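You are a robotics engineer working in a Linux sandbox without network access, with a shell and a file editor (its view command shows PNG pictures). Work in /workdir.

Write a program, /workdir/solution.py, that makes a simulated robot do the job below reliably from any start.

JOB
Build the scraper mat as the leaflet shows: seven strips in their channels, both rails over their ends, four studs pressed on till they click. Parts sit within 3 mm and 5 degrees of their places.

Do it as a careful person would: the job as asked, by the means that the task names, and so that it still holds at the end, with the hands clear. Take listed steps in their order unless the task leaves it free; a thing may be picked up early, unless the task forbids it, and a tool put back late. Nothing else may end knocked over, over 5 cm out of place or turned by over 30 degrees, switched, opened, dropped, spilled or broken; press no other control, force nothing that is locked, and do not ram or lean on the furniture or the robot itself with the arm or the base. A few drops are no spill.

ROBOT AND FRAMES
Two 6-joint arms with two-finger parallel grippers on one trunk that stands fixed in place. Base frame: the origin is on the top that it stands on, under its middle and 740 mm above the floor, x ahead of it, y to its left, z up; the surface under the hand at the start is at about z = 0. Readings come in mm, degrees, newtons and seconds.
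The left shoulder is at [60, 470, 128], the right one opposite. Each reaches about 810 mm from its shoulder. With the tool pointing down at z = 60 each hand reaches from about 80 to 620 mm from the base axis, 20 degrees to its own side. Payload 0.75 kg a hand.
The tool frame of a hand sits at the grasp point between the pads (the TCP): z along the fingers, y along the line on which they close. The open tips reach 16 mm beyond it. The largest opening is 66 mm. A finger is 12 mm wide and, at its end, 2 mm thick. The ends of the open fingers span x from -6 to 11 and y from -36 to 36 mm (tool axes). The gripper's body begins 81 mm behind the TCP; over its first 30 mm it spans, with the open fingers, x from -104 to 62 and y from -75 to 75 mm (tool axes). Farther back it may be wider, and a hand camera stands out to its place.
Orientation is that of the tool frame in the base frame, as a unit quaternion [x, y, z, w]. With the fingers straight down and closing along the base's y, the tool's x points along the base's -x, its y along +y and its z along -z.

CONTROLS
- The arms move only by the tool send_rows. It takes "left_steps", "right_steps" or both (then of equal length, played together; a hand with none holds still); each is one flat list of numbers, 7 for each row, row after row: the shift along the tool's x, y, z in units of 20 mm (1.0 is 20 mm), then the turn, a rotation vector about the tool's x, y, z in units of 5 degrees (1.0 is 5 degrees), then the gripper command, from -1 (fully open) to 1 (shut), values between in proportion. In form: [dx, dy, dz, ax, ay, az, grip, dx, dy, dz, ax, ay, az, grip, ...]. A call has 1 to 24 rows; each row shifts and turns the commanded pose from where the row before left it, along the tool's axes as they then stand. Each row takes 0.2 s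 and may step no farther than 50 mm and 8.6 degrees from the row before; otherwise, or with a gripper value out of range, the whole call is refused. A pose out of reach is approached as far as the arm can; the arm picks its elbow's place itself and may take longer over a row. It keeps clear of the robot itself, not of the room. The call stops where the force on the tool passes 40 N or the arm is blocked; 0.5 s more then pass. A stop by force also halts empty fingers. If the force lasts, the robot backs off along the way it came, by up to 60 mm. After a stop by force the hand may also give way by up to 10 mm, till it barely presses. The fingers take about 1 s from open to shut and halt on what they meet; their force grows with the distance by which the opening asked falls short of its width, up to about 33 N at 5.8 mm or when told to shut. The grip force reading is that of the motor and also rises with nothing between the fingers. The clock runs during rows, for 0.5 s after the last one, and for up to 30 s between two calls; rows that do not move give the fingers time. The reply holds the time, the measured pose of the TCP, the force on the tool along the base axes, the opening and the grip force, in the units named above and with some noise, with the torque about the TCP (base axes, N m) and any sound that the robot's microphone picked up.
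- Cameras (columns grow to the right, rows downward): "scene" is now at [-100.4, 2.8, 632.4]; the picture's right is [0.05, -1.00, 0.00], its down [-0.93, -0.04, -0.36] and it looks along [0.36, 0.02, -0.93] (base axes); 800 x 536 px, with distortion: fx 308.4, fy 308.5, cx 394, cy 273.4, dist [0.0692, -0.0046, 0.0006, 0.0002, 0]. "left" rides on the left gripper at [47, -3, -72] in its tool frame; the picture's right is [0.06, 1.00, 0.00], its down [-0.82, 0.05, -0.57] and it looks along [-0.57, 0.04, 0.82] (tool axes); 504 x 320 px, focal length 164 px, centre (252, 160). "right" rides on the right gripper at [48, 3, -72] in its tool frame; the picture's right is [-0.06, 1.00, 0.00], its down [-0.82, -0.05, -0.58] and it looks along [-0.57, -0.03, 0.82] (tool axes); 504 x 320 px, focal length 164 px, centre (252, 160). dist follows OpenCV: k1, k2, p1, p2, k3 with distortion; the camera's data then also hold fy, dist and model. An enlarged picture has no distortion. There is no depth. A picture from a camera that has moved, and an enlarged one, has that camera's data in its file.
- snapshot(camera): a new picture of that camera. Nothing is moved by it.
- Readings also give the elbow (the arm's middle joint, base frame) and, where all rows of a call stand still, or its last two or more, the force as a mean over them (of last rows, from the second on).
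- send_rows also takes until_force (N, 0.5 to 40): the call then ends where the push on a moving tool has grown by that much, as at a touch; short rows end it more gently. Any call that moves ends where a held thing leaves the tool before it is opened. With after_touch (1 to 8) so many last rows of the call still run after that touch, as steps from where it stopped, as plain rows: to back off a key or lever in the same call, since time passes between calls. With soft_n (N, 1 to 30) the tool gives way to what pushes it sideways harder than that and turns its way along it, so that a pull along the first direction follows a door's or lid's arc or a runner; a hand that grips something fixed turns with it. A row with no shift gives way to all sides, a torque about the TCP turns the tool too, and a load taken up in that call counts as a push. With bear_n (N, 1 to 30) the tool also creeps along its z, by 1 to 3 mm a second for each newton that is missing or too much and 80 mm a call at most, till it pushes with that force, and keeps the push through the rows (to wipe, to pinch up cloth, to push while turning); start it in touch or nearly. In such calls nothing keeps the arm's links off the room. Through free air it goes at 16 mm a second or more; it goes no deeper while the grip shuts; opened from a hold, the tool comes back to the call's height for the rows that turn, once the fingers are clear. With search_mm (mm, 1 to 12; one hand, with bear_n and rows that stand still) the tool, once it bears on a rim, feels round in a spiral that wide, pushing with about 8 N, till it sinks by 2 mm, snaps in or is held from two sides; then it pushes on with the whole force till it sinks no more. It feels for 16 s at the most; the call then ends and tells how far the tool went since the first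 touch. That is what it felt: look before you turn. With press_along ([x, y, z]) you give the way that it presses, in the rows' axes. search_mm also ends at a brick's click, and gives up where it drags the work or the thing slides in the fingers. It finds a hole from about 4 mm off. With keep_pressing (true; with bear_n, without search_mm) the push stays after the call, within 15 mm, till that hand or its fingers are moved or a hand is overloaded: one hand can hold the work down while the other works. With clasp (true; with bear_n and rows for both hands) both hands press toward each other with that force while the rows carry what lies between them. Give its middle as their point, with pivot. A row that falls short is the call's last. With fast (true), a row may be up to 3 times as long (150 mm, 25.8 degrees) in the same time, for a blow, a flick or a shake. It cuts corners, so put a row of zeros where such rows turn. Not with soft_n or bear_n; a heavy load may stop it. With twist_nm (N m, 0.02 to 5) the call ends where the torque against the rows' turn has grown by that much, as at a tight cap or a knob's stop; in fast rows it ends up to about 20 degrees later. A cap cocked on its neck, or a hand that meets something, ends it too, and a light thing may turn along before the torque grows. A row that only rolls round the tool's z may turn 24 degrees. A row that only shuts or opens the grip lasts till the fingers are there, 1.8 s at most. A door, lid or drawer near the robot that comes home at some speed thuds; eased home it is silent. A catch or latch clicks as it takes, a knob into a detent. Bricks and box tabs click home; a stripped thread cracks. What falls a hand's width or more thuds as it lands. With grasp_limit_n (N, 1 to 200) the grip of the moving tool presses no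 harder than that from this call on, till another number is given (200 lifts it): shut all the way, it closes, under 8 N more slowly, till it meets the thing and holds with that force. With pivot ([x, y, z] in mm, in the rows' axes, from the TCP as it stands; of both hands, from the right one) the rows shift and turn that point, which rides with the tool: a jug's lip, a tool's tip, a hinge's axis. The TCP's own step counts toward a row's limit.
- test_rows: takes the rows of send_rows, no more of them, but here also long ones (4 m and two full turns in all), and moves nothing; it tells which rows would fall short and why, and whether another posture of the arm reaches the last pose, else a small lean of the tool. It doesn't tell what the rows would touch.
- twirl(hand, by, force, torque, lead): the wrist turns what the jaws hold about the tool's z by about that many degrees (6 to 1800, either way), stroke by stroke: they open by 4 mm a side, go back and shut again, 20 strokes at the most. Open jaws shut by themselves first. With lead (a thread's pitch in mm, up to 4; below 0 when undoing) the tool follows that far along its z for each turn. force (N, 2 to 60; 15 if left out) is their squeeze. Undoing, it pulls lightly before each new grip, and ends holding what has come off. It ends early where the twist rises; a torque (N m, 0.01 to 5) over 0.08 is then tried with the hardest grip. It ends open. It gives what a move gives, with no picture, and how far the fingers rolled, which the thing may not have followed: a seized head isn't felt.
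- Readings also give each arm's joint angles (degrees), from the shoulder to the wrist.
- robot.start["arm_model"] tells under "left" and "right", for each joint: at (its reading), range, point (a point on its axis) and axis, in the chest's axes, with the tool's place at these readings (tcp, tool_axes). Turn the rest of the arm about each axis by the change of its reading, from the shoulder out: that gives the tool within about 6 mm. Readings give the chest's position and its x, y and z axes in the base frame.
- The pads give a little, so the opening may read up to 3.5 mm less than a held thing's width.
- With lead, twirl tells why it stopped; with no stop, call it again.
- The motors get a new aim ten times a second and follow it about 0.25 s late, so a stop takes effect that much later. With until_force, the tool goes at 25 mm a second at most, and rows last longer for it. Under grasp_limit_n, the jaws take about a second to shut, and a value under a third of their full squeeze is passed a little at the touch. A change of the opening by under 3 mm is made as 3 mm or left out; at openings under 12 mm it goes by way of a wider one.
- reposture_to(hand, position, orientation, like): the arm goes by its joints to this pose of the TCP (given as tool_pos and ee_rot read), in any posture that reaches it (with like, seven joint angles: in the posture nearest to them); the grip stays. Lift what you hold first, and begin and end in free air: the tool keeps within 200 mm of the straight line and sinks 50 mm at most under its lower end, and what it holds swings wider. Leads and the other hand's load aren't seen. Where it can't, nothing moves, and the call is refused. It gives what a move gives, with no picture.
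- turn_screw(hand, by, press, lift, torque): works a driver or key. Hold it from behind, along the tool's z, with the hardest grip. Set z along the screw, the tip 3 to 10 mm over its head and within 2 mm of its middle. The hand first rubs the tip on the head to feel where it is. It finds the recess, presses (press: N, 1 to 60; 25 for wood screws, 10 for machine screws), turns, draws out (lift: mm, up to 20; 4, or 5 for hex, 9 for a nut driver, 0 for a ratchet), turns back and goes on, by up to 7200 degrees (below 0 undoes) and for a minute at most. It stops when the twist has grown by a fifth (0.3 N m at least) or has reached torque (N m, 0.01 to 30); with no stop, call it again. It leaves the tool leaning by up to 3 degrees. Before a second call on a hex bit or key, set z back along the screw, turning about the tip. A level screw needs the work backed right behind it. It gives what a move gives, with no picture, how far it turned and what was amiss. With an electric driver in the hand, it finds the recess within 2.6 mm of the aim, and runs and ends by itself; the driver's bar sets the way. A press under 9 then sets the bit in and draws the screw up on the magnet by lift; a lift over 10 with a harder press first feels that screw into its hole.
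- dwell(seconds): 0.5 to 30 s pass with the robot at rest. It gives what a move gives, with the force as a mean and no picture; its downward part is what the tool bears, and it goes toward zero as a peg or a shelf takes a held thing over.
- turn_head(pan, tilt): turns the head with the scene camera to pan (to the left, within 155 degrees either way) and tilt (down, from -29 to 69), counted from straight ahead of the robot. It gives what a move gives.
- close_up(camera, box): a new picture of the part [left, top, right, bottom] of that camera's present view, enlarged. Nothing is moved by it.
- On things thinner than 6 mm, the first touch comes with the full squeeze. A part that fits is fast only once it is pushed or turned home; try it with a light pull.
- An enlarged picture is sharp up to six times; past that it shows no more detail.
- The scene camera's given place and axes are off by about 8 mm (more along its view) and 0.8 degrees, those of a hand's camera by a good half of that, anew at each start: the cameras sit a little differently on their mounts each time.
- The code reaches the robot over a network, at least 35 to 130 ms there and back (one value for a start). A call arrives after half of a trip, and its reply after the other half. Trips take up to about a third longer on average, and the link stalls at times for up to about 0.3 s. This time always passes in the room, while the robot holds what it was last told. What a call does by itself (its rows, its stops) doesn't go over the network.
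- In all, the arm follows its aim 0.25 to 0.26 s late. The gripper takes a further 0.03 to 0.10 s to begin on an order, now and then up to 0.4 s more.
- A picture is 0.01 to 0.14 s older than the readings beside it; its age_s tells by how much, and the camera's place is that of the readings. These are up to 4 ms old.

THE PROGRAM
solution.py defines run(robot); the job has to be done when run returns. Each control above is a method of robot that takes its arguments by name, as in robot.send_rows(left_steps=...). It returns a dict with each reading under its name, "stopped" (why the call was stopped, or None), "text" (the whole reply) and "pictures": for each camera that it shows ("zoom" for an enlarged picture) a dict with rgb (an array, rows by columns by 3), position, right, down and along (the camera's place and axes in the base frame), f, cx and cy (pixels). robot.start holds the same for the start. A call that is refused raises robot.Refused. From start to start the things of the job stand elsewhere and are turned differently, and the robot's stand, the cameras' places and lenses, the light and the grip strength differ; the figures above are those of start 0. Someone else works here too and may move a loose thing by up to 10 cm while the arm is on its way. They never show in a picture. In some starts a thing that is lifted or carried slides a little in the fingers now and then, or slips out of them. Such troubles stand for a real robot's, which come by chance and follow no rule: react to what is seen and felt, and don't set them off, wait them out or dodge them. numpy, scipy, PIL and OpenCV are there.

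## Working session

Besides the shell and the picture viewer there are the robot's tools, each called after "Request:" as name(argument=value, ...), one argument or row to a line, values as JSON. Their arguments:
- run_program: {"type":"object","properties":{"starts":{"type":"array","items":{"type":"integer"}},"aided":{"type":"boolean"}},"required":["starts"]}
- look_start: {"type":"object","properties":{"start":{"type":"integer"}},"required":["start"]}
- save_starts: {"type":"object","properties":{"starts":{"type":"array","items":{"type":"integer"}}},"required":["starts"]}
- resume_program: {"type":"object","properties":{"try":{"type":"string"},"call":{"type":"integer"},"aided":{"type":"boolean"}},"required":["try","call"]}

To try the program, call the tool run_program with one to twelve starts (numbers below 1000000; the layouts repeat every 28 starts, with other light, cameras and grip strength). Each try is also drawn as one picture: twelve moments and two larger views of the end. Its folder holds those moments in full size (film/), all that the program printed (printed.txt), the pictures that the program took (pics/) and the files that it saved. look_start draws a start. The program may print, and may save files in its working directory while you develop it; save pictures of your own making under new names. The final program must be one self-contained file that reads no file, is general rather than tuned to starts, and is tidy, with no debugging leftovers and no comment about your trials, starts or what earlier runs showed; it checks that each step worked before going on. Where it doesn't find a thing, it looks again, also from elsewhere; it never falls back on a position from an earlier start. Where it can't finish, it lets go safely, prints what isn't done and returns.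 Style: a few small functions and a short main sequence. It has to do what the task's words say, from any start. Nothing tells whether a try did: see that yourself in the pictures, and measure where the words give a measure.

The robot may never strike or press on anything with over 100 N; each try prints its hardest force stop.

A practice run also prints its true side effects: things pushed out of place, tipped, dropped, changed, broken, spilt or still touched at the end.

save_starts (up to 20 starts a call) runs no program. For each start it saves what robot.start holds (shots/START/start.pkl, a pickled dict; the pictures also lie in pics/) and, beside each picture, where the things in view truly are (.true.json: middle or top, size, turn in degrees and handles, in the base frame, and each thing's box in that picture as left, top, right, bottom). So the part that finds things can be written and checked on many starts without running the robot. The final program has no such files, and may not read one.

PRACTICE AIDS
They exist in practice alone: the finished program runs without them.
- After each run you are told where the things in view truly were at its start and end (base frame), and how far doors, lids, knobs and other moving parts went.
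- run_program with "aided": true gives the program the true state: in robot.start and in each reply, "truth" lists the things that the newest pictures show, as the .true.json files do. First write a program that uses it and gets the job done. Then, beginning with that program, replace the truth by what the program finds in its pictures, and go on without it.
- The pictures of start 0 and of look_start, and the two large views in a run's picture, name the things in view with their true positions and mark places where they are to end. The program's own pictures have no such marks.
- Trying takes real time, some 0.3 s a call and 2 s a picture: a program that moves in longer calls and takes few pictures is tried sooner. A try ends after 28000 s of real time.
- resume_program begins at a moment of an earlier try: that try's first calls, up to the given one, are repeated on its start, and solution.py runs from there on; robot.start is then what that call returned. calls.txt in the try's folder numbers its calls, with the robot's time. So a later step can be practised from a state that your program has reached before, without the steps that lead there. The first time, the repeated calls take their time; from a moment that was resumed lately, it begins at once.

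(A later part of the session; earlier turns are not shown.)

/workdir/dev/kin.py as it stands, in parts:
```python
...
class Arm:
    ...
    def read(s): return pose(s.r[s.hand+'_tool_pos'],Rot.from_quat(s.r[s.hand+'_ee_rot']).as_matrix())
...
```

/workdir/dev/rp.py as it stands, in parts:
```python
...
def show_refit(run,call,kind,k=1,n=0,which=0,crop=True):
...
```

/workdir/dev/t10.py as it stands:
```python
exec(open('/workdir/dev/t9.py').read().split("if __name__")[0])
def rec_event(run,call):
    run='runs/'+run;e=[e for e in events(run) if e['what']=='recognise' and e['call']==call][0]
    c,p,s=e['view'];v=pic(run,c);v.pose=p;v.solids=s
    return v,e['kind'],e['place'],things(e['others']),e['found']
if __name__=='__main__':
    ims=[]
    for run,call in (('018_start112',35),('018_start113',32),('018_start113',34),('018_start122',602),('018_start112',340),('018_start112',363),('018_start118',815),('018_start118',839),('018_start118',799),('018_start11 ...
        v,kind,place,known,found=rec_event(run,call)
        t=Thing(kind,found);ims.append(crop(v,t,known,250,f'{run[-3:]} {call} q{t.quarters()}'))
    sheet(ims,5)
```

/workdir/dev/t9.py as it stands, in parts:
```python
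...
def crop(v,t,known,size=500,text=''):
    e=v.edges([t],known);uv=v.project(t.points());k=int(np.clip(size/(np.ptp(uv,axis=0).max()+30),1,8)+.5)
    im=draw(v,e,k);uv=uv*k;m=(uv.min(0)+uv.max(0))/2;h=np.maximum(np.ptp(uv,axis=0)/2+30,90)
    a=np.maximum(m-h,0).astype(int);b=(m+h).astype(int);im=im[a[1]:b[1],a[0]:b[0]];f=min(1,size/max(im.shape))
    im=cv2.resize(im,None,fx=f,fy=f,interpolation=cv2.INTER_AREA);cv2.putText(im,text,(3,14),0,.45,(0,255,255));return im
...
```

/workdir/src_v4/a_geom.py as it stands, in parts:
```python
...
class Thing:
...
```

View /tmp/m.png

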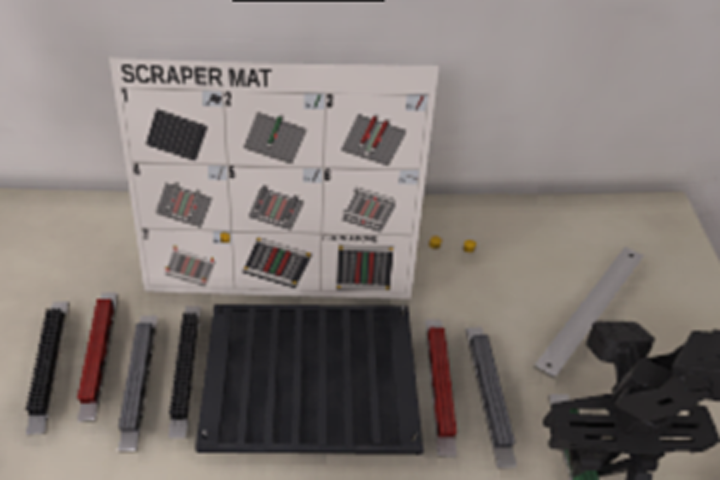

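Request:
run_program(
  starts=[141,144,151,143,149,150,154,159,162,165,163,167],
)

```text
start 141: the program ran to its end; ended at 683 s after 586 calls; force stops 0; side effects: none; picture: runs/019_start141/film.png
truly, at the start (base frame, mm): grey felt strip middle [396.0, -258.0, 11.0], turned -86.0 degrees; black brush strip middle [324.0, 231.0, 11.0], turned -83.0 degrees; red felt strip middle [368.0, 558.0, 11.0], turned 111.0 degrees; green felt strip middle [293.0, -355.0, 11.0], turned -92.0 degrees; red felt strip middle [273.0, -192.0, 11.0], turned -88.0 degrees; black brush strip middle [340.0, 372.0, 11.0], turned -93.0 degrees; grey felt strip middle [361.0, 300.0, 11.0], turned -96.0 degrees; locking rail middle [352.0, 436.0, 4.0], turned -176.0 degrees; locking rail middle [320.0, -474.0, 4.0], turned -16.0 degrees; yellow press stud middle [123.0, -142.0, 6.0], turned -44.0 degrees; yellow press stud middle [588.0, -341.0, 6.0], turned 33.0 degrees; yellow press stud middle [448.0, -195.0, 6.0], turned 63.0 degrees; yellow press stud middle [209.0, -264.0, 6.0], turned 37.0 degrees; rubber mat bed middle [345.0, 0.0, 14.0], turned -90.0 degrees; leaflet middle [606.0, 48.0, 133.0], turned -87.0 degrees
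truly, at the end (base frame, mm): grey felt strip middle [345.0, -108.0, 16.0], turned -90.0 degrees; black brush strip middle [345.0, -72.0, 16.0], turned 90.0 degrees; red felt strip middle [345.0, 37.0, 16.0], turned 90.0 degrees; green felt strip middle [345.0, 0.0, 16.0], turned -90.0 degrees; red felt strip middle [345.0, -36.0, 16.0], turned -90.0 degrees; black brush strip middle [344.0, 72.0, 16.0], turned -90.0 degrees; grey felt strip middle [345.0, 108.0, 16.0], turned -90.0 degrees; locking rail middle [237.0, 0.0, 16.0], turned 90.0 degrees; locking rail middle [453.0, 0.0, 16.0], turned -90.0 degrees; yellow press stud middle [453.0, 138.0, 26.0], turned 16.0 degrees; yellow press stud middle [237.0, 138.0, 26.0], turned 96.0 degrees; yellow press stud middle [237.0, -138.0, 26.0], turned 37.0 degrees; yellow press stud middle [453.0, -138.0, 26.0], turned 37.0 degrees
red: it is no longer there

start 144: the program ran to its end; ended at 733 s after 613 calls; force stops 1, the hardest at 40 N; side effects: none; picture: runs/019_start144/film.png
truly, at the start (base frame, mm): grey felt strip middle [365.0, -111.0, 11.0], turned -85.0 degrees; black brush strip middle [315.0, 291.0, 11.0], turned -88.0 degrees; red felt strip middle [340.0, 410.0, 11.0], turned -90.0 degrees; green felt strip middle [339.0, -220.0, 11.0], turned -84.0 degrees; red felt strip middle [122.0, -172.0, 11.0], turned 37.0 degrees; black brush strip middle [349.0, 472.0, 11.0], turned -88.0 degrees; grey felt strip middle [334.0, 355.0, 11.0], turned -96.0 degrees; locking rail middle [374.0, 595.0, 4.0], turned -31.0 degrees; locking rail middle [416.0, -297.0, 4.0], turned 2.0 degrees; yellow press stud middle [127.0, 50.0, 6.0], turned -147.0 degrees; yellow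 press stud middle [605.0, -134.0, 6.0], turned -41.0 degrees; yellow press stud middle [485.0, -181.0, 6.0], turned -4.0 degrees; yellow press stud middle [307.0, -428.0, 6.0], turned 159.0 degrees; rubber mat bed middle [345.0, 100.0, 14.0], turned -90.0 degrees; leaflet middle [608.0, 214.0, 133.0], turned -85.0 degrees
truly, at the end (base frame, mm): grey felt strip middle [345.0, -8.0, 16.0], turned -90.0 degrees; black brush strip middle [345.0, 29.0, 16.0], turned -90.0 degrees; red felt strip middle [346.0, 137.0, 16.0], turned -90.0 degrees; green felt strip middle [346.0, 101.0, 16.0], turned 90.0 degrees; red felt strip middle [346.0, 65.0, 16.0], turned 90.0 degrees; black brush strip middle [346.0, 173.0, 16.0], turned -90.0 degrees; grey felt strip middle [346.0, 209.0, 16.0], turned -90.0 degrees; locking rail middle [453.0, 101.0, 16.0], turned -90.0 degrees; locking rail middle [237.0, 101.0, 16.0], turned 90.0 degrees; yellow press stud middle [453.0, 239.0, 26.0], turned -148.0 degrees; yellow press stud middle [237.0, -37.0, 26.0], turned -13.0 degrees; yellow press stud middle [237.0, 239.0, 26.0], turned -35.0 degrees; yellow press stud middle [453.0, -37.0, 26.0], turned -143.0 degrees; leaflet middle [608.0, 214.0, 133.0], turned -85.0 degrees
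stud: stopped in row 3 (right hand): the force on the tool passed its limit at 40 N (the readings are from after the stop); the commanded pose is now the measured one

start 151: the program ran to its end; ended at 882 s after 680 calls; force stops 1, the hardest at 40 N; side effects: none; picture: runs/019_start151/film.png
truly, at the start (base frame, mm): grey felt strip middle [329.0, -141.0, 11.0], turned -89.0 degrees; black brush strip middle [354.0, 284.0, 11.0], turned -90.0 degrees; red felt strip middle [286.0, 390.0, 11.0], turned -87.0 degrees; green felt strip middle [370.0, -204.0, 11.0], turned -88.0 degrees; red felt strip middle [340.0, -100.0, 11.0], turned -90.0 degrees; black brush strip middle [424.0, 455.0, 11.0], turned -88.0 degrees; grey felt strip middle [395.0, 341.0, 11.0], turned 92.0 degrees; locking rail middle [325.0, 562.0, 4.0], turned 160.0 degrees; locking rail middle [481.0, -369.0, 4.0], turned 173.0 degrees; yellow press stud middle [284.0, -259.0, 6.0], turned -142.0 degrees; yellow press stud middle [131.0, -162.0, 6.0], turned -101.0 degrees; yellow press stud middle [556.0, -185.0, 6.0], turned 148.0 degrees; yellow press stud middle [504.0, 12.0, 6.0], turned -173.0 degrees; rubber mat bed middle [345.0, 100.0, 14.0], turned -90.0 degrees; leaflet middle [629.0, 100.0, 133.0], turned -90.0 degrees
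truly, at the end (base frame, mm): grey felt strip middle [345.0, -5.0, 16.0], turned -90.0 degrees; black brush strip middle [345.0, 31.0, 16.0], turned -90.0 degrees; red felt strip middle [345.0, 139.0, 16.0], turned -90.0 degrees; green felt strip middle [345.0, 103.0, 16.0], turned 90.0 degrees; red felt strip middle [345.0, 67.0, 16.0], turned 90.0 degrees; black brush strip middle [345.0, 175.0, 16.0], turned -90.0 degrees; grey felt strip middle [345.0, 211.0, 16.0], turned 90.0 degrees; locking rail middle [453.0, 103.0, 16.0], turned 90.0 degrees; locking rail middle [236.0, 103.0, 16.0], turned -90.0 degrees; yellow press stud middle [236.0, 241.0, 26.0], turned -50.0 degrees; yellow press stud middle [452.0, 241.0, 26.0], turned -40.0 degrees; yellow press stud middle [453.0, -35.0, 26.0], turned 146.0 degrees; yellow press stud middle [237.0, -35.0, 26.0], turned -172.0 degrees
green: it is no longer there
red: stopped in row 6 (left hand): the held thing left the tool; the commanded pose is now the measured one
stud: stopped in row 3 (right hand): the force on the tool passed its limit at 40 N (the readings are from after the stop); the commanded pose is now the measured one

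start 143: the program ran to its end; ended at 1058 s after 790 calls; force stops 0; side effects: none; picture: runs/019_start143/film.png
truly, at the start (base frame, mm): grey felt strip middle [332.0, -203.0, 11.0], turned -93.0 degrees; black brush strip middle [228.0, 234.0, 11.0], turned -90.0 degrees; red felt strip middle [315.0, 359.0, 11.0], turned -89.0 degrees; green felt strip middle [340.0, -260.0, 11.0], turned -90.0 degrees; red felt strip middle [281.0, -138.0, 11.0], turned -86.0 degrees; black brush strip middle [362.0, 414.0, 11.0], turned -89.0 degrees; grey felt strip middle [413.0, 303.0, 11.0], turned -86.0 degrees; locking rail middle [364.0, 544.0, 4.0], turned -146.0 degrees; locking rail middle [445.0, -325.0, 4.0], turned -2.0 degrees; yellow press stud middle [574.0, -240.0, 6.0], turned -2.0 degrees; yellow press stud middle [89.0, -231.0, 6.0], turned -138.0 degrees; yellow press stud middle [177.0, -392.0, 6.0], turned -156.0 degrees; yellow press stud middle [503.0, -20.0, 6.0], turned 161.0 degrees; rubber mat bed middle [345.0, 50.0, 14.0], turned -90.0 degrees; leaflet middle [629.0, 50.0, 133.0], turned -90.0 degrees
truly, at the end (base frame, mm): grey felt strip middle [345.0, -58.0, 16.0], turned -90.0 degrees; black brush strip middle [345.0, -21.0, 16.0], turned -90.0 degrees; red felt strip middle [345.0, 86.0, 16.0], turned -90.0 degrees; green felt strip middle [345.0, 50.0, 16.0], turned 90.0 degrees; red felt strip middle [345.0, 14.0, 16.0], turned 90.0 degrees; black brush strip middle [345.0, 123.0, 16.0], turned -90.0 degrees; grey felt strip middle [345.0, 159.0, 16.0], turned -90.0 degrees; locking rail middle [453.0, 50.0, 16.0], turned 90.0 degrees; locking rail middle [237.0, 51.0, 16.0], turned 90.0 degrees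; yellow press stud middle [453.0, -87.0, 26.0], turned 39.0 degrees; yellow press stud middle [452.0, 189.0, 26.0], turned -111.0 degrees; yellow press stud middle [236.0, 188.0, 26.0], turned 151.0 degrees; yellow press stud middle [237.0, -88.0, 26.0], turned -171.0 degrees
stud: the arm doesn't get there
stud: the arm doesn't get there
stud: the arm doesn't get there
stud: the arm doesn't get there
stud: the arm doesn't get there
stud: the arm doesn't get there
stud: the arm doesn't get there
stud: the arm doesn't get there
stud: the arm doesn't get there
stud: the arm doesn't get there

start 149: the program ran to its end; ended at 751 s after 504 calls; force stops 0; side effects: none; picture: runs/019_start149/film.png
truly, at the start (base frame, mm): grey felt strip middle [317.0, -251.0, 11.0], turned -87.0 degrees; black brush strip middle [355.0, 180.0, 11.0], turned -88.0 degrees; red felt strip middle [379.0, 309.0, 11.0], turned -87.0 degrees; green felt strip middle [168.0, -318.0, 11.0], turned -90.0 degrees; red felt strip middle [331.0, -184.0, 11.0], turned -91.0 degrees; black brush strip middle [359.0, 376.0, 11.0], turned -84.0 degrees; grey felt strip middle [335.0, 244.0, 11.0], turned -88.0 degrees; locking rail middle [332.0, 491.0, 4.0], turned 23.0 degrees; locking rail middle [470.0, -427.0, 4.0], turned -39.0 degrees; yellow press stud middle [40.0, -89.0, 6.0], turned -104.0 degrees; yellow press stud middle [613.0, -207.0, 6.0], turned 170.0 degrees; yellow press stud middle [604.0, -262.0, 6.0], turned 102.0 degrees; yellow press stud middle [135.0, -270.0, 6.0], turned -160.0 degrees
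truly, at the end (base frame, mm): grey felt strip middle [345.0, -108.0, 16.0], turned -90.0 degrees; black brush strip middle [345.0, -72.0, 16.0], turned 90.0 degrees; red felt strip middle [346.0, 36.0, 16.0], turned -90.0 degrees; green felt strip middle [345.0, 0.0, 16.0], turned 90.0 degrees; red felt strip middle [346.0, -36.0, 16.0], turned -90.0 degrees; black brush strip middle [345.0, 72.0, 16.0], turned -90.0 degrees; grey felt strip middle [346.0, 109.0, 19.0], turned -90.0 degrees; locking rail middle [453.0, 0.0, 20.0], turned 90.0 degrees; locking rail middle [470.0, -427.0, 4.0], turned -39.0 degrees; yellow press stud middle [40.0, -89.0, 6.0], turned -104.0 degrees; yellow press stud middle [613.0, -207.0, 6.0], turned 170.0 degrees; yellow press stud middle [604.0, -262.0, 6.0], turned 102.0 degrees; yellow press stud middle [135.0, -270.0, 6.0], turned -160.0 degrees
brush: it is no longer there
rail: something is in the way
rail: something is in the way
rail: something is in the way
rail: something is in the way
rail: something is in the way
Not done (it doesn't go into its place): rail, rail, stud, stud, stud, stud

start 150: the program ran to its end; ended at 784 s after 638 calls; force stops 2, the hardest at 40 N; side effects: none; picture: runs/019_start150/film.png
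truly, at the start (base frame, mm): grey felt strip middle [354.0, -148.0, 11.0], turned -88.0 degrees; black brush strip middle [348.0, 306.0, 11.0], turned -88.0 degrees; red felt strip middle [327.0, 419.0, 11.0], turned -99.0 degrees; green felt strip middle [315.0, -214.0, 11.0], turned -92.0 degrees; red felt strip middle [501.0, -95.0, 11.0], turned 0.0 degrees; black brush strip middle [326.0, 504.0, 11.0], turned 88.0 degrees; grey felt strip middle [317.0, 358.0, 11.0], turned -90.0 degrees; locking rail middle [296.0, 625.0, 4.0], turned -151.0 degrees; locking rail middle [379.0, -319.0, 4.0], turned 1.0 degrees; yellow press stud middle [577.0, -149.0, 6.0], turned 173.0 degrees; yellow press stud middle [96.0, 6.0, 6.0], turned 15.0 degrees; yellow press stud middle [169.0, -61.0, 6.0], turned -76.0 degrees; yellow press stud middle [386.0, -265.0, 6.0], turned -140.0 degrees; rubber mat bed middle [345.0, 100.0, 14.0], turned -90.0 degrees; leaflet middle [629.0, 100.0, 133.0], turned -90.0 degrees
truly, at the end (base frame, mm): grey felt strip middle [345.0, -8.0, 16.0], turned -90.0 degrees; black brush strip middle [346.0, 29.0, 16.0], turned -90.0 degrees; red felt strip middle [346.0, 137.0, 16.0], turned -90.0 degrees; green felt strip middle [346.0, 101.0, 16.0], turned 90.0 degrees; red felt strip middle [346.0, 65.0, 16.0], turned 90.0 degrees; black brush strip middle [346.0, 173.0, 16.0], turned 90.0 degrees; grey felt strip middle [346.0, 209.0, 16.0], turned -90.0 degrees; locking rail middle [454.0, 100.0, 16.0], turned 90.0 degrees; locking rail middle [237.0, 101.0, 16.0], turned 90.0 degrees; yellow press stud middle [237.0, -37.0, 26.0], turned 83.0 degrees; yellow press stud middle [238.0, 239.0, 26.0], turned -16.0 degrees; yellow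 press stud middle [454.0, 238.0, 26.0], turned -47.0 degrees; yellow press stud middle [453.0, -38.0, 26.0], turned -131.0 degrees
brush: it is no longer there
stud: the grasp has missed
stud: stopped in row 3 (right hand): the force on the tool passed its limit at 40 N (the readings are from after the stop); the commanded pose is now the measured one
stud: stopped in row 3 (right hand): the force on the tool passed its limit at 40 N (the readings are from after the stop); the commanded pose is now the measured one

start 154: the program ran to its end; ended at 681 s after 551 calls; force stops 1, the hardest at 40 N; side effects: none; picture: runs/019_start154/film.png
truly, at the start (base frame, mm): grey felt strip middle [340.0, -155.0, 11.0], turned -90.0 degrees; black brush strip middle [296.0, 308.0, 11.0], turned -98.0 degrees; red felt strip middle [412.0, 512.0, 11.0], turned 89.0 degrees; green felt strip middle [172.0, -157.0, 11.0], turned -6.0 degrees; red felt strip middle [500.0, -66.0, 11.0], turned -179.0 degrees; black brush strip middle [318.0, 468.0, 11.0], turned -88.0 degrees; grey felt strip middle [275.0, 378.0, 11.0], turned -94.0 degrees; locking rail middle [258.0, 575.0, 4.0], turned 177.0 degrees; locking rail middle [360.0, -349.0, 4.0], turned -170.0 degrees; yellow press stud middle [419.0, -96.0, 6.0], turned -145.0 degrees; yellow press stud middle [565.0, -212.0, 6.0], turned -8.0 degrees; yellow press stud middle [266.0, -94.0, 6.0], turned -179.0 degrees; yellow press stud middle [327.0, -244.0, 6.0], turned -100.0 degrees; rubber mat bed middle [345.0, 100.0, 14.0], turned -90.0 degrees; leaflet middle [626.0, 105.0, 133.0], turned -90.0 degrees
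truly, at the end (base frame, mm): grey felt strip middle [345.0, -7.0, 16.0], turned -90.0 degrees; black brush strip middle [345.0, 30.0, 16.0], turned -90.0 degrees; red felt strip middle [346.0, 137.0, 16.0], turned 90.0 degrees; green felt strip middle [346.0, 101.0, 16.0], turned 90.0 degrees; red felt strip middle [346.0, 65.0, 16.0], turned -90.0 degrees; black brush strip middle [345.0, 173.0, 16.0], turned -90.0 degrees; grey felt strip middle [346.0, 210.0, 16.0], turned -90.0 degrees; locking rail middle [453.0, 101.0, 16.0], turned 90.0 degrees; locking rail middle [237.0, 101.0, 16.0], turned -90.0 degrees; yellow press stud middle [453.0, -37.0, 26.0], turned -144.0 degrees; yellow press stud middle [237.0, -37.0, 26.0], turned 28.0 degrees; yellow press stud middle [453.0, 239.0, 26.0], turned -147.0 degrees; yellow press stud middle [237.0, 239.0, 26.0], turned -125.0 degrees
stud: stopped in row 3 (right hand): the force on the tool passed its limit at 40 N (the readings are from after the stop); the commanded pose is now the measured one
stud: the grasp has missed

start 159: the program ran to its end; ended at 808 s after 686 calls; force stops 0; side effects: none; picture: runs/019_start159/film.png
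truly, at the start (base frame, mm): grey felt strip middle [515.0, -323.0, 11.0], turned -85.0 degrees; black brush strip middle [356.0, 277.0, 11.0], turned -89.0 degrees; red felt strip middle [365.0, 519.0, 11.0], turned 92.0 degrees; green felt strip middle [306.0, -548.0, 11.0], turned -120.0 degrees; red felt strip middle [362.0, -193.0, 11.0], turned -96.0 degrees; black brush strip middle [260.0, 337.0, 11.0], turned -90.0 degrees; grey felt strip middle [338.0, 204.0, 11.0], turned -92.0 degrees; locking rail middle [391.0, 413.0, 4.0], turned -2.0 degrees; locking rail middle [377.0, -417.0, 4.0], turned 1.0 degrees; yellow press stud middle [380.0, -264.0, 6.0], turned -72.0 degrees; yellow press stud middle [148.0, -174.0, 6.0], turned 51.0 degrees; yellow press stud middle [576.0, -179.0, 6.0], turned -90.0 degrees; yellow press stud middle [182.0, -120.0, 6.0], turned 134.0 degrees; rubber mat bed middle [345.0, 0.0, 14.0], turned -90.0 degrees; leaflet middle [600.0, 83.0, 133.0], turned -90.0 degrees
truly, at the end (base frame, mm): grey felt strip middle [343.0, -109.0, 16.0], turned -90.0 degrees; black brush strip middle [344.0, 71.0, 16.0], turned -90.0 degrees; red felt strip middle [344.0, 34.0, 16.0], turned 90.0 degrees; green felt strip middle [344.0, -2.0, 16.0], turned -90.0 degrees; red felt strip middle [343.0, -38.0, 16.0], turned -90.0 degrees; black brush strip middle [343.0, -73.0, 16.0], turned 90.0 degrees; grey felt strip middle [343.0, 107.0, 16.0], turned -90.0 degrees; locking rail middle [235.0, -1.0, 16.0], turned -90.0 degrees; locking rail middle [451.0, -2.0, 16.0], turned -90.0 degrees; yellow press stud middle [236.0, 137.0, 26.0], turned -43.0 degrees; yellow press stud middle [450.0, -140.0, 26.0], turned 52.0 degrees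; yellow press stud middle [234.0, -139.0, 26.0], turned 85.0 degrees; yellow press stud middle [452.0, 136.0, 26.0], turned 164.0 degrees
rail: it doesn't go over the pins

start 162: the program ran to its end; ended at 810 s after 678 calls; force stops 0; side effects: none; picture: runs/019_start162/film.png
truly, at the start (base frame, mm): grey felt strip middle [350.0, -197.0, 11.0], turned -88.0 degrees; black brush strip middle [304.0, 231.0, 11.0], turned -92.0 degrees; red felt strip middle [416.0, 381.0, 11.0], turned -94.0 degrees; green felt strip middle [337.0, -297.0, 11.0], turned -119.0 degrees; red felt strip middle [283.0, -135.0, 11.0], turned -90.0 degrees; black brush strip middle [416.0, 452.0, 11.0], turned -99.0 degrees; grey felt strip middle [458.0, 321.0, 11.0], turned 89.0 degrees; locking rail middle [439.0, 609.0, 4.0], turned -177.0 degrees; locking rail middle [365.0, -440.0, 4.0], turned -10.0 degrees; yellow press stud middle [146.0, 82.0, 6.0], turned -53.0 degrees; yellow press stud middle [142.0, -34.0, 6.0], turned -178.0 degrees; yellow press stud middle [594.0, -215.0, 6.0], turned 69.0 degrees; yellow press stud middle [98.0, -94.0, 6.0], turned -124.0 degrees; rubber mat bed middle [345.0, 50.0, 14.0], turned -90.0 degrees; leaflet middle [616.0, 52.0, 133.0], turned -88.0 degrees
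truly, at the end (base frame, mm): grey felt strip middle [345.0, -23.0, 16.0], turned -90.0 degrees; black brush strip middle [344.0, 121.0, 16.0], turned -90.0 degrees; red felt strip middle [346.0, 85.0, 16.0], turned -90.0 degrees; green felt strip middle [346.0, 49.0, 16.0], turned 90.0 degrees; red felt strip middle [346.0, 13.0, 16.0], turned 90.0 degrees; black brush strip middle [416.0, 452.0, 11.0], turned -99.0 degrees; grey felt strip middle [345.0, 157.0, 16.0], turned 90.0 degrees; locking rail middle [439.0, 609.0, 4.0], turned -177.0 degrees; locking rail middle [365.0, -440.0, 4.0], turned -10.0 degrees; yellow press stud middle [146.0, 82.0, 6.0], turned -53.0 degrees; yellow press stud middle [142.0, -34.0, 6.0], turned -178.0 degrees; yellow press stud middle [594.0, -215.0, 6.0], turned 69.0 degrees; yellow press stud middle [98.0, -94.0, 6.0], turned -124.0 degrees
grey: no arm reaches it
grey: the hand's camera doesn't show what it should
grey: the hand's camera doesn't show what it should
grey: it is no longer there
grey: the grasp has missed
grey: it is no longer there
grey: the grasp has missed
grey: no arm reaches it
grey: the grasp has missed
grey: it lies another way up
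grey: it lies another way up
grey: it lies another way up
grey: something is in the way
grey: something is in the way
Not done (it doesn't go into its place): grey, green, red, red, brush, brush, grey, rail, rail, stud, stud, stud, stud

start 165: the program ran to its end; ended at 861 s after 603 calls; force stops 0; side effects: none; picture: runs/019_start165/film.png
truly, at the start (base frame, mm): grey felt strip middle [330.0, -240.0, 11.0], turned -90.0 degrees; black brush strip middle [307.0, 188.0, 11.0], turned -88.0 degrees; red felt strip middle [246.0, 302.0, 11.0], turned 89.0 degrees; green felt strip middle [350.0, -324.0, 11.0], turned 87.0 degrees; red felt strip middle [341.0, -190.0, 11.0], turned -93.0 degrees; black brush strip middle [443.0, 374.0, 11.0], turned -92.0 degrees; grey felt strip middle [328.0, 249.0, 11.0], turned -94.0 degrees; locking rail middle [313.0, 477.0, 4.0], turned -15.0 degrees; locking rail middle [483.0, -413.0, 4.0], turned -8.0 degrees; yellow press stud middle [182.0, -320.0, 6.0], turned 115.0 degrees; yellow press stud middle [503.0, -136.0, 6.0], turned 92.0 degrees; yellow press stud middle [555.0, -270.0, 6.0], turned -93.0 degrees; yellow press stud middle [620.0, -289.0, 6.0], turned -135.0 degrees; rubber mat bed middle [345.0, 0.0, 14.0], turned -90.0 degrees
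truly, at the end (base frame, mm): grey felt strip middle [346.0, -109.0, 16.0], turned -90.0 degrees; black brush strip middle [346.0, -72.0, 16.0], turned 90.0 degrees; red felt strip middle [346.0, 36.0, 16.0], turned 90.0 degrees; green felt strip middle [346.0, -1.0, 16.0], turned 90.0 degrees; red felt strip middle [346.0, -36.0, 16.0], turned -90.0 degrees; black brush strip middle [345.0, 72.0, 16.0], turned -90.0 degrees; grey felt strip middle [346.0, 108.0, 16.0], turned -90.0 degrees; locking rail middle [237.0, -1.0, 16.0], turned -90.0 degrees; locking rail middle [453.0, 0.0, 16.0], turned 90.0 degrees; yellow press stud middle [453.0, 138.0, 26.0], turned 178.0 degrees; yellow press stud middle [453.0, -138.0, 26.0], turned 30.0 degrees; yellow press stud middle [237.0, 138.0, 26.0], turned -92.0 degrees; yellow press stud middle [237.0, -138.0, 26.0], turned 46.0 degrees
grey: it lies another way up
grey: it lies another way up
grey: it lies another way up
grey: it lies another way up
grey: it lies another way up
grey: it lies another way up
grey: it lies another way up
grey: the grasp has missed

start 163: the program ran to its end; ended at 898 s after 666 calls; force stops 1, the hardest at 40 N; side effects: none; picture: runs/019_start163/film.png
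truly, at the start (base frame, mm): grey felt strip middle [340.0, -155.0, 11.0], turned -90.0 degrees; black brush strip middle [236.0, 306.0, 11.0], turned -94.0 degrees; red felt strip middle [328.0, 397.0, 11.0], turned 92.0 degrees; green felt strip middle [609.0, -272.0, 11.0], turned -36.0 degrees; red felt strip middle [382.0, -96.0, 11.0], turned -83.0 degrees; black brush strip middle [408.0, 467.0, 11.0], turned -78.0 degrees; grey felt strip middle [340.0, 355.0, 11.0], turned -90.0 degrees; locking rail middle [409.0, 626.0, 4.0], turned 32.0 degrees; locking rail middle [108.0, -169.0, 4.0], turned -92.0 degrees; yellow press stud middle [187.0, -26.0, 6.0], turned 30.0 degrees; yellow press stud middle [361.0, -223.0, 6.0], turned 129.0 degrees; yellow press stud middle [329.0, -381.0, 6.0], turned 159.0 degrees; yellow press stud middle [353.0, -296.0, 6.0], turned 65.0 degrees; rubber mat bed middle [345.0, 100.0, 14.0], turned -90.0 degrees; leaflet middle [602.0, 163.0, 133.0], turned -88.0 degrees
truly, at the end (base frame, mm): grey felt strip middle [345.0, -7.0, 16.0], turned -90.0 degrees; black brush strip middle [344.0, 30.0, 16.0], turned -90.0 degrees; red felt strip middle [345.0, 138.0, 16.0], turned 90.0 degrees; green felt strip middle [345.0, 101.0, 16.0], turned 90.0 degrees; red felt strip middle [345.0, 65.0, 16.0], turned 90.0 degrees; black brush strip middle [345.0, 174.0, 16.0], turned -90.0 degrees; grey felt strip middle [345.0, 210.0, 16.0], turned -90.0 degrees; locking rail middle [453.0, 101.0, 16.0], turned -90.0 degrees; locking rail middle [237.0, 101.0, 16.0], turned -90.0 degrees; yellow press stud middle [453.0, 239.0, 26.0], turned 0.0 degrees; yellow press stud middle [237.0, -37.0, 26.0], turned 134.0 degrees;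 yellow press stud middle [237.0, 239.0, 26.0], turned -110.0 degrees; yellow press stud middle [453.0, -37.0, 26.0], turned 98.0 degrees
brush: stopped in row 6 (left hand): the held thing left the tool; the commanded pose is now the measured one
grey: stopped in row 7 (right hand): the held thing left the tool; the commanded pose is now the measured one
rail: stopped in row 1 (left hand): the held thing left the tool; the commanded pose is now the measured one
rail: stopped in row 4 (right hand): the held thing left the tool; the commanded pose is now the measured one
stud: stopped in row 3 (right hand): the force on the tool passed its limit at 40 N (the readings are from after the stop); the commanded pose is now the measured one

start 167: the program ran to its end; ended at 711 s after 577 calls; force stops 0; side effects: none; picture: runs/019_start167/film.png
truly, at the start (base frame, mm): grey felt strip middle [337.0, -251.0, 11.0], turned -92.0 degrees; black brush strip middle [350.0, 199.0, 11.0], turned -89.0 degrees; red felt strip middle [326.0, 308.0, 11.0], turned -91.0 degrees; green felt strip middle [446.0, -482.0, 11.0], turned -110.0 degrees; red felt strip middle [346.0, -198.0, 11.0], turned -88.0 degrees; black brush strip middle [420.0, 383.0, 11.0], turned 91.0 degrees; grey felt strip middle [339.0, 248.0, 11.0], turned -90.0 degrees; locking rail middle [388.0, 515.0, 4.0], turned 1.0 degrees; locking rail middle [523.0, -334.0, 4.0], turned 179.0 degrees; yellow press stud middle [332.0, -380.0, 6.0], turned -89.0 degrees; yellow press stud middle [177.0, -270.0, 6.0], turned -32.0 degrees; yellow press stud middle [297.0, -308.0, 6.0], turned -46.0 degrees; yellow press stud middle [190.0, -334.0, 6.0], turned 36.0 degrees
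truly, at the end (base frame, mm): grey felt strip middle [345.0, -109.0, 16.0], turned -90.0 degrees; black brush strip middle [346.0, -73.0, 16.0], turned 90.0 degrees; red felt strip middle [346.0, 35.0, 16.0], turned -90.0 degrees; green felt strip middle [346.0, 0.0, 16.0], turned -90.0 degrees; red felt strip middle [346.0, -37.0, 16.0], turned -90.0 degrees; black brush strip middle [345.0, 72.0, 16.0], turned 90.0 degrees; grey felt strip middle [345.0, 107.0, 16.0], turned -90.0 degrees; locking rail middle [237.0, 0.0, 16.0], turned -90.0 degrees; locking rail middle [453.0, -1.0, 16.0], turned -90.0 degrees; yellow press stud middle [237.0, 138.0, 26.0], turned -119.0 degrees; yellow press stud middle [453.0, -138.0, 26.0], turned -33.0 degrees; yellow press stud middle [453.0, 138.0, 26.0], turned 14.0 degrees; yellow press stud middle [237.0, -138.0, 26.0], turned 37.0 degrees
```

```bash
cd /workdir
echo 162; grep -E "recognise (grey|brush)" runs/019_start162/log.txt | head -12 | cut -c1-130; echo 165;  grep -E "recognise grey|TROUBLE in bring|PICK [lr].*grey|refit grey" runs/019_start165/log.txt | awk -F'[][]' '$2<40||$2>195' | head -24 | cut -c1-150; echo 143; grep -E "TROUBLE in bring|PICK [lr].*stud" runs/019_start143/log.txt | cut -c1-170 | head -8;  grep -B8 -m1 "TROUBLE in pick" runs/019_start143/log.txt | cut -c1-170
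```

```text
162
[25]   recognise brush [296. 236.   0.] -> 6.0 0.94 brush [298.6 237.   11.    0.    0.   -1.8] q0 
[26]   recognise brush [408. 460.  -6.] -> 4.4 0.81 brush [410.8 458.3  11.    0.    0.   -8.8] q0 
[27]   recognise brush [ 592. -860.  -87.] -> 0.0 0.00
[28]   recognise brush [ 344. -188.    3.] -> 6.8 1.00 brush [ 343.5 -190.8   11.     0.     0.     2.1] q0 
[29]   recognise grey [456. 328.   0.] -> 6.8 1.00 grey [452.8 327.5  11.    0.    0.   -0.6] q0 
[30]   recognise grey [ 724. -280.  -90.] -> 0.0 0.00
[31]   recognise grey [-140.  484.    0.] -> 0.0 0.00
[69]   recognise grey [ 724. -284.  -90.] -> 0.0 0.00
[70]   recognise grey [-140.  484.    0.] -> 0.0 0.00
[101]   recognise grey [ 724. -284.  -90.] -> 0.0 0.00
[102]   recognise grey [-140.  484.    0.] -> 0.0 0.00
[136]   recognise grey [-140.  484.    0.] -> 0.0 0.00
165
[28]   recognise grey [ 336. -228.    0.] -> 6.8 1.00 grey [ 339.  -225.8   11.     0.     0.     1.1] q0 
[29]   recognise grey [332. 264.  -3.] -> 6.8 1.00 grey [331.9 263.4  11.   -0.    0.   -3.7] q0 
[197]   refit grey match 1.00 1.00 moved [ 0.07 -0.14  0.    0.   -0.    0.04] at [332.  263.2   0.   -0.    0.   -3.7]
[200]   refit grey match 1.00 1.00 moved [ 0.09 -0.1   0.    0.    0.    0.03] at [332.  263.1   0.   -0.    0.   -3.7]
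[222]   refit grey match 1.00 1.00 moved [ 1.51  0.52  0.   -0.    0.    0.01] at [351.1 122.7   5.    0.   -0.    0.7]
[223]   refit grey match 0.30 0.40 moved [ 1.63 -0.05  0.    0.   -0.   -0.32] at [353.9 -93.8   5.    0.   -0.    0.4]
[224]   refit grey match 1.00 1.00 moved [-0.64  0.47 -0.    0.    0.   -0.02] at [ 338.4 -225.4   -0.     0.     0.     1.1]
[224] PICK right grey [ 339.  -225.8   11.     0.     0.     1.1] q0  cost 0.5 hold [0. 0. 1. 0. 0. 0.] goal [352.3 -93.8   5.    0.   -0.    0.7]
[226]   refit grey match 1.00 1.00 moved [ 0.17  0.    0.    0.   -0.    0.05] at [ 339.2 -225.8    0.     0.     0.     1.2]
[228]   refit grey match 1.00 1.00 moved [ 0.15  0.11  0.    0.   -0.   -0.  ] at [ 339.4 -225.7    0.     0.     0.     1.2]
[248]   refit grey match 0.57 0.95 moved [ 1.9  -0.82  0.    0.    0.   -0.29] at [354.2 -94.6   5.    0.   -0.    0.4]
[250]   recognise grey [364. -96.   0.] -> 4.6 0.93 grey [342.2 -93.5  23.4 -10.1   0.1   0.4] q-2 askew
[250] PICK right grey [342.2 -93.5  23.4 -10.1   0.1   0.4] q-2 askew cost 4.7 hold [0. 0. 1. 0. 0. 0.] goal [ 290.  -208.2   26.4 -132.     0.     0.
[252]   refit grey match 0.87 0.80 moved [-0.55  0.35 -0.07  3.88 -0.38  0.18] at [341.6 -91.9  34.3 173.8   0.3  -0.7]
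[254]   refit grey match 0.63 0.70 moved [-2.26  1.17 12.34  0.7   2.01 -0.09] at [339.3 -94.4  22.2 174.5   0.6   2.3]
[254]   recognise grey [339.6 -95.4   0.5] -> 2.6 1.00 grey [346.8 -94.3  23.2  -0.2  -0.7   0.7] q0 askew
[254] TROUBLE in bring it lies another way up
[258]   refit grey match 0.57 0.95 moved [ 1.9  -0.82  0.    0.    0.   -0.29] at [354.2 -94.6   5.    0.   -0.    0.4]
[260]   recognise grey [364. -96.   0.] -> 4.6 0.93 grey [342.1 -93.4  23.5  -9.6   0.1   0.4] q-2 askew
[260] PICK right grey [342.1 -93.4  23.5  -9.6   0.1   0.4] q-2 askew cost 5.5 hold [0. 0. 1. 0. 0. 0.] goal [ 161.8 -100.    26.4   98.9   98.9   44.
[262]   refit grey match 0.63 0.78 moved [-1.58  0.49 11.93  0.15  3.01  0.37] at [340.5 -94.   22.7 170.5   0.4   4.4]
[262]   recognise grey [341.1 -95.8   0.5] -> 4.2 0.99 grey [334.9 -94.   24.1  -1.1   1.3   0.8] q-1 askew
[262] TROUBLE in bring it lies another way up
[266]   refit grey match 0.57 0.95 moved [ 1.91 -0.82  0.    0.    0.   -0.28] at [354.3 -94.6   5.    0.   -0.    0.4]
143
[377] PICK right stud [  96.7 -233.1    6.     0.     0.     1.9] q0  cost 5.1 hold [ 0.  0. -1.  0.  0. 90.] goal [170. -40.   0.   0.   0.  -0.]
[397] PICK left stud [169.3 -39.5   6.    0.    0.   -0. ] q0  cost 0.1 hold [  0.   0.  -1.  -0.  -0. -90.] goal [460.4 186.7  21.    0.   -0.   30. ]
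[448] PICK right stud [ 184.5 -394.     6.    -0.    -0.    -0.9] q0  cost 5.6 hold [ 0.  0. -1.  0.  0. 30.] goal [170. -40.   0.   0.   0.  60.]
[461] TROUBLE in bring the arm doesn't get there
[467] PICK right stud [ 184.5 -394.     6.    -0.    -0.    -1. ] q0  cost 5.6 hold [ 0.  0. -1.  0.  0. 30.] goal [170.  40.   0.   0.   0.  60.]
[480] TROUBLE in bring the arm doesn't get there
[486] PICK right stud [ 184.5 -394.     6.    -0.    -0.    -0.9] q0  cost 6.3 hold [ 0.  0. -1.  0.  0.  0.] goal [170.  40.   0.   0.   0.  60.]
[493] TROUBLE in bring the arm doesn't get there
[456]   learn r 1 match 0.94 0.89 103 shift [-0.1 -0.   0.2] [-0.04  0.01 -0.  ] 
[456]   refit stud match 1.00 1.00 moved [ 0.01 -0.01 -0.    0.   -0.    0.18] at [ 184.5 -394.1   -0.     0.    -0.    -0.7]
[457] TEXT right hand out of reach, approached as far as the arm can: row 3 (row 3: the arm would meet the robot's body; short by 4.0 mm and 0.0 degrees)
[457]   r 6 at [ 184.2 -394.7   31.7] off [-0.3 -0.7 26.7] [-0.  -0.1 -0.2] dq [ 0.02 -5.92 -2.96 -0.1   8.79  0.28] F [ 1.6 -0.7  7.5] gap 41.1 0.0 t 594.6
[458]   r 6 at [ 183.8 -394.5   33.1] off [-0.6 -0.4 28.1] [ 0.2 -0.1  0.2] dq [-0.18 -6.32 -3.06  0.2   9.19 -0.52] F [-1.9  0.2  7.7] gap 41.1 0.0 t 596.4
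[459]   r 6 at [ 183.6 -394.1   33.1] off [-0.9 -0.1 28.1] [ 0.   0.  -0.1] dq [ 0.12 -6.12 -3.16  0.1   9.29  0.18] F [ 0.5 -0.9  8.1] gap 41.1 0.1 t 598.2
[460]   r 6 at [ 185.1 -394.9   34.4] off [ 0.6 -0.8 29.4] [-0.2 -0.1 -0.1] dq [ 0.02 -6.12 -3.46 -0.3   9.59  0.28] F [ 0.3 -3.5  8.6] gap 41.1 0.1 t 600.0
[461]   r 6 at [ 183.1 -394.7   33.7] off [-1.4 -0.7 28.7] [ 0.2 -0.2  0.1] dq [ 0.02 -6.72 -2.96  0.1   9.39 -0.12] F [-2.5 -0.2  9.3] gap 41.1 0.1 t 601.9
[461] TROUBLE in pick the arm doesn't get there
```

```bash
cd /workdir; grep -E "refit grey|SEATED grey|LAY_STRIP ->" runs/019_start149/log.txt | awk -F'[][]' '$2>190 && $2<290' | cut -c1-150; awk -F'[][]' '$2>=236 && $2<=247' runs/019_start165/log.txt | grep -v learn | cut -c1-175
```

```text
[212] LAY_STRIP -> [   0.   -72.     5.4   -0.7    0.7 -179.8]
[217]   refit grey match 0.30 0.56 moved [ 1.62 -1.56  0.   -0.   -0.   -0.09] at [350.   98.    5.    0.   -0.   -0.3]
[218]   refit grey match 1.00 0.97 moved [-0.47  0.1  -0.    0.    0.    0.07] at [ 319.1 -259.5   -0.     0.     0.     2.3]
[218]   refit grey match 1.00 1.00 moved [-0.83 -0.49 -0.   -0.    0.   -0.02] at [339.3 234.8  -0.   -0.    0.    1.8]
[220]   refit grey match 1.00 1.00 moved [ 0.03 -0.17  0.    0.   -0.    0.07] at [340.2 235.2   0.   -0.    0.    1.9]
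[222]   refit grey match 1.00 1.00 moved [-0.15 -0.13  0.    0.    0.    0.04] at [340.1 235.    0.   -0.    0.    1.9]
[239] LAY_STRIP -> [  1.2 109.2   4.4  -0.4  -0.2  -0.4]
[243]   refit grey match 1.00 1.00 moved [ 0.99  0.47  0.   -0.    0.    0.03] at [349.4 100.    5.    0.   -0.   -0.2]
[243] SEATED grey True
[244]   refit grey match 0.45 0.39 moved [ 2.19 -1.02  0.   -0.   -0.   -0.1 ] at [ 349.6 -117.5    5.     0.    -0.    -0.4]
[245]   refit grey match 1.00 0.90 moved [-0.65  0.03 -0.    0.    0.    0.02] at [ 319.  -259.6   -0.     0.     0.     2.2]
[247]   refit grey match 1.00 1.00 moved [ 0.21  0.14  0.   -0.   -0.    0.01] at [ 319.8 -259.4    0.     0.     0.     2.2]
[249]   refit grey match 1.00 1.00 moved [ 0.09  0.22  0.   -0.   -0.   -0.02] at [ 319.9 -259.2    0.     0.     0.     2.2]
[267] LAY_STRIP -> [   1.2 -108.3    4.8    0.6    0.1    0.7]
[271]   refit grey match 1.00 1.00 moved [ 0.51 -0.61 -0.    0.    0.   -0.03] at [ 347.9 -117.1    5.     0.    -0.    -0.3]
[271] SEATED grey True
[277]   refit grey match 1.00 1.00 moved [ 1.    0.46  0.   -0.    0.    0.02] at [349.4 100.    5.    0.   -0.   -0.2]
[277] SEATED grey True
[278]   refit grey match 1.00 1.00 moved [ 0.52 -0.61 -0.    0.    0.   -0.03] at [ 347.9 -117.1    5.     0.    -0.    -0.3]
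[278] SEATED grey True
[236]   refit bed match 1.00 0.96 moved [ 0.01  0.05 -0.   -0.   -0.    0.  ] at [350.9  14.2  -0.    0.   -0.    0.7]
[237] SIGHT -> [  -3.9 -104.    30.5   11.4    2.7   -0.1] grip [ -0.4  -0.  -10.2   0.    0.2  -0.2]
[238]   r 1 at [347.1 -91.8  36.9] off [-1.1 -0.   0.5] [ 0.3  0.3 -0.2] dq [-0.1  -0.17  0.25  0.53 -0.06 -0.16] F [2.  2.8 2.7] gap 22.0 32.2 t 288.9
[239]   r 1 at [347.9 -91.5  36.1] off [-0.3  0.2 -0.4] [0.1 0.  0.2] dq [-0.    0.03  0.05  0.13 -0.06 -0.26] F [-8.6 -9.9 -0.8] gap 22.0 32.8 t 289.7
[240]   r 4 at [348.2 -90.9  23.9] off [0.  0.8 1. ] [ 0.2 -0.3  0.1] dq [ 0.1  -0.17  0.09 -0.07 -0.25 -0.02] F [0.7 1.8 3.2] gap 22.0 32.9 t 291.2
[241]   r 3 at [354.6 -91.6  22.9] off [-2.5  0.   0.5] [ 0.2  0.1 -0.3] dq [ 0.17 -0.42  0.63  0.22 -0.39  0.34] F [-11.9 -11.1   1.9] gap 22.0 33.2 t 292.4
[242]   r 2 at [354.4 -90.5  18.9] off [-2.   1.1  1.4] [ 0.4  0.4 -0.3] dq [ 0.02 -0.22  0.14  0.69  0.06 -0.06] F [ 8.2  9.8 -3.1] gap 22.0 33.4 t 293.4
[243]   r 2 at [354.1 -96.3  18.4] off [-1.3  2.8  1. ] [ 0.6 -0.1  0.3] dq [ 0.2  -0.12  0.07  0.5  -0.37 -0.39] F [ 8.5 14.  -3.7] gap 22.0 33.1 t 294.4
[244]   r 7 at [354.5 -94.3  16.4] off [0.  1.5 2.2] [ 0.7 -0.4 -0.2] dq [ 0.06 -0.53  0.42  0.13 -0.73  0.19] F [-8.1 -9.6  1.4] gap 22.0 32.9 t 296.5
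[244] LAY_STRIP -> [   1.9 -108.5    6.2    0.7   -0.4   -0.2]
[245]   r 1 at [355.7 -93.8  14.5] off [ 1.2  0.5 -1.9] [-0.  -0.2  0.1] dq [ 0.   0.3 -0.1 -0.2 -0.3  0. ] F [ 7.9  8.5 -0.7] gap 31.9 0.0 t 297.3
[246]   r 6 at [354.3 -94.7  65.4] off [-1.1 -0.7  0.9] [ 0.2 -0.2  0. ] dq [ 0.07 -0.49  0.62 -0.03 -0.42  0.06] F [ 0.2  0.3 -7.5] gap 31.9 0.0 t 299.1
[247]   r 20 at [ 299.5 -469.9  279.4] off [-0.5  0.1 -0.6] [ 0.4  0.1 -0.1] dq [-0.32 -0.02  0.13  0.36  0.03 -0.15] F [ 1.4  0.1 -6.6] gap 31.9 0.0 t 304.0
```

```bash
cd /workdir; grep -E "PICK [lr].*stud \[ 184" runs/019_start143/log.txt | cut -c1-20,70-130; grep -h "TEXT" runs/01[89]_*/log.txt | sed 's/^\[[0-9]*\] //; s/[0-9.]\+/N/g' | cut -c1-150 | sort | uniq -c | sort -rn | head
```

```text
[448] PICK right stu cost 5.6 hold [ 0.  0. -1.  0.  0. 30.] goal [170. -40.   0.
[467] PICK right stu cost 5.6 hold [ 0.  0. -1.  0.  0. 30.] goal [170.  40.   0.
[486] PICK right stu cost 6.3 hold [ 0.  0. -1.  0.  0.  0.] goal [170.  40.   0.
[499] PICK right stu cost 5.7 hold [ 0.  0. -1.  0.  0. 30.] goal [170.  40.   0.
[512] PICK right stu cost 6.3 hold [ 0.  0. -1.  0.  0. 60.] goal [170.  40.   0.
[531] PICK right stu cost 7.1 hold [ 0.  0. -1.  0.  0. 90.] goal [170. -40.   0.
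[545] PICK right stu cost 7.3 hold [ 0.  0. -1.  0.  0.  0.] goal [170. -40.   0.
[558] PICK right stu cost 6.7 hold [ 0.  0. -1.  0. 12.  0.] goal [170. -40.   0.
[571] PICK right stu cost 6.8 hold [ 0.  0. -1.  0.  0.  0.] goal [170.  40.   0.
[584] PICK right stu cost 7.9 hold [ 0.  0. -1.  0.  0.  0.] goal [170. -40.   0.
[597] PICK right stu cost 7.7 hold [ 0.   0.  -1.  -3.1 11.7 29.9] goal [170. -40
     60 TEXT heard: snap
     29 TEXT right hand out of reach, approached as far as the arm can: row N (row N: the arm would meet the robot's body; short by N mm and N degrees)
      8 TEXT stopped in row N (right hand): the force on the tool passed its limit at N N (the readings are from after the stop); the commanded pose is now th
      7 TEXT stopped in row N (right hand): the held thing left the tool; the commanded pose is now the measured one
      5 TEXT stopped in row N (left hand): the held thing left the tool; the commanded pose is now the measured one
      2 TEXT stopped in row N (left hand): the force on the tool passed its limit at N N (the readings are from after the stop); the commanded pose is now the
```

```bash
cd /workdir; cat > /tmp/a.py <<'E'
exec(open('dev/t10.py').read().split("if __name__=='__main__':\n    ims")[0])
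a=show_refit('runs/019_start149',243,'grey',2);b=show_refit('runs/019_start149',271,'grey',2);c=show_refit('runs/019_start165',248,'grey',2)
v,kind,place,known,found=rec_event('019_start165',250);d=crop(v,Thing(kind,found),known,800)
ims=[a,b,c,d];h=max(i.shape[0] for i in ims);cv2.imwrite('/tmp/m.png',np.hstack([cv2.copyMakeBorder(i,0,h-i.shape[0],0,4,0) for i in ims]))
E
python3 /tmp/a.py
```

```text
(no output)
```

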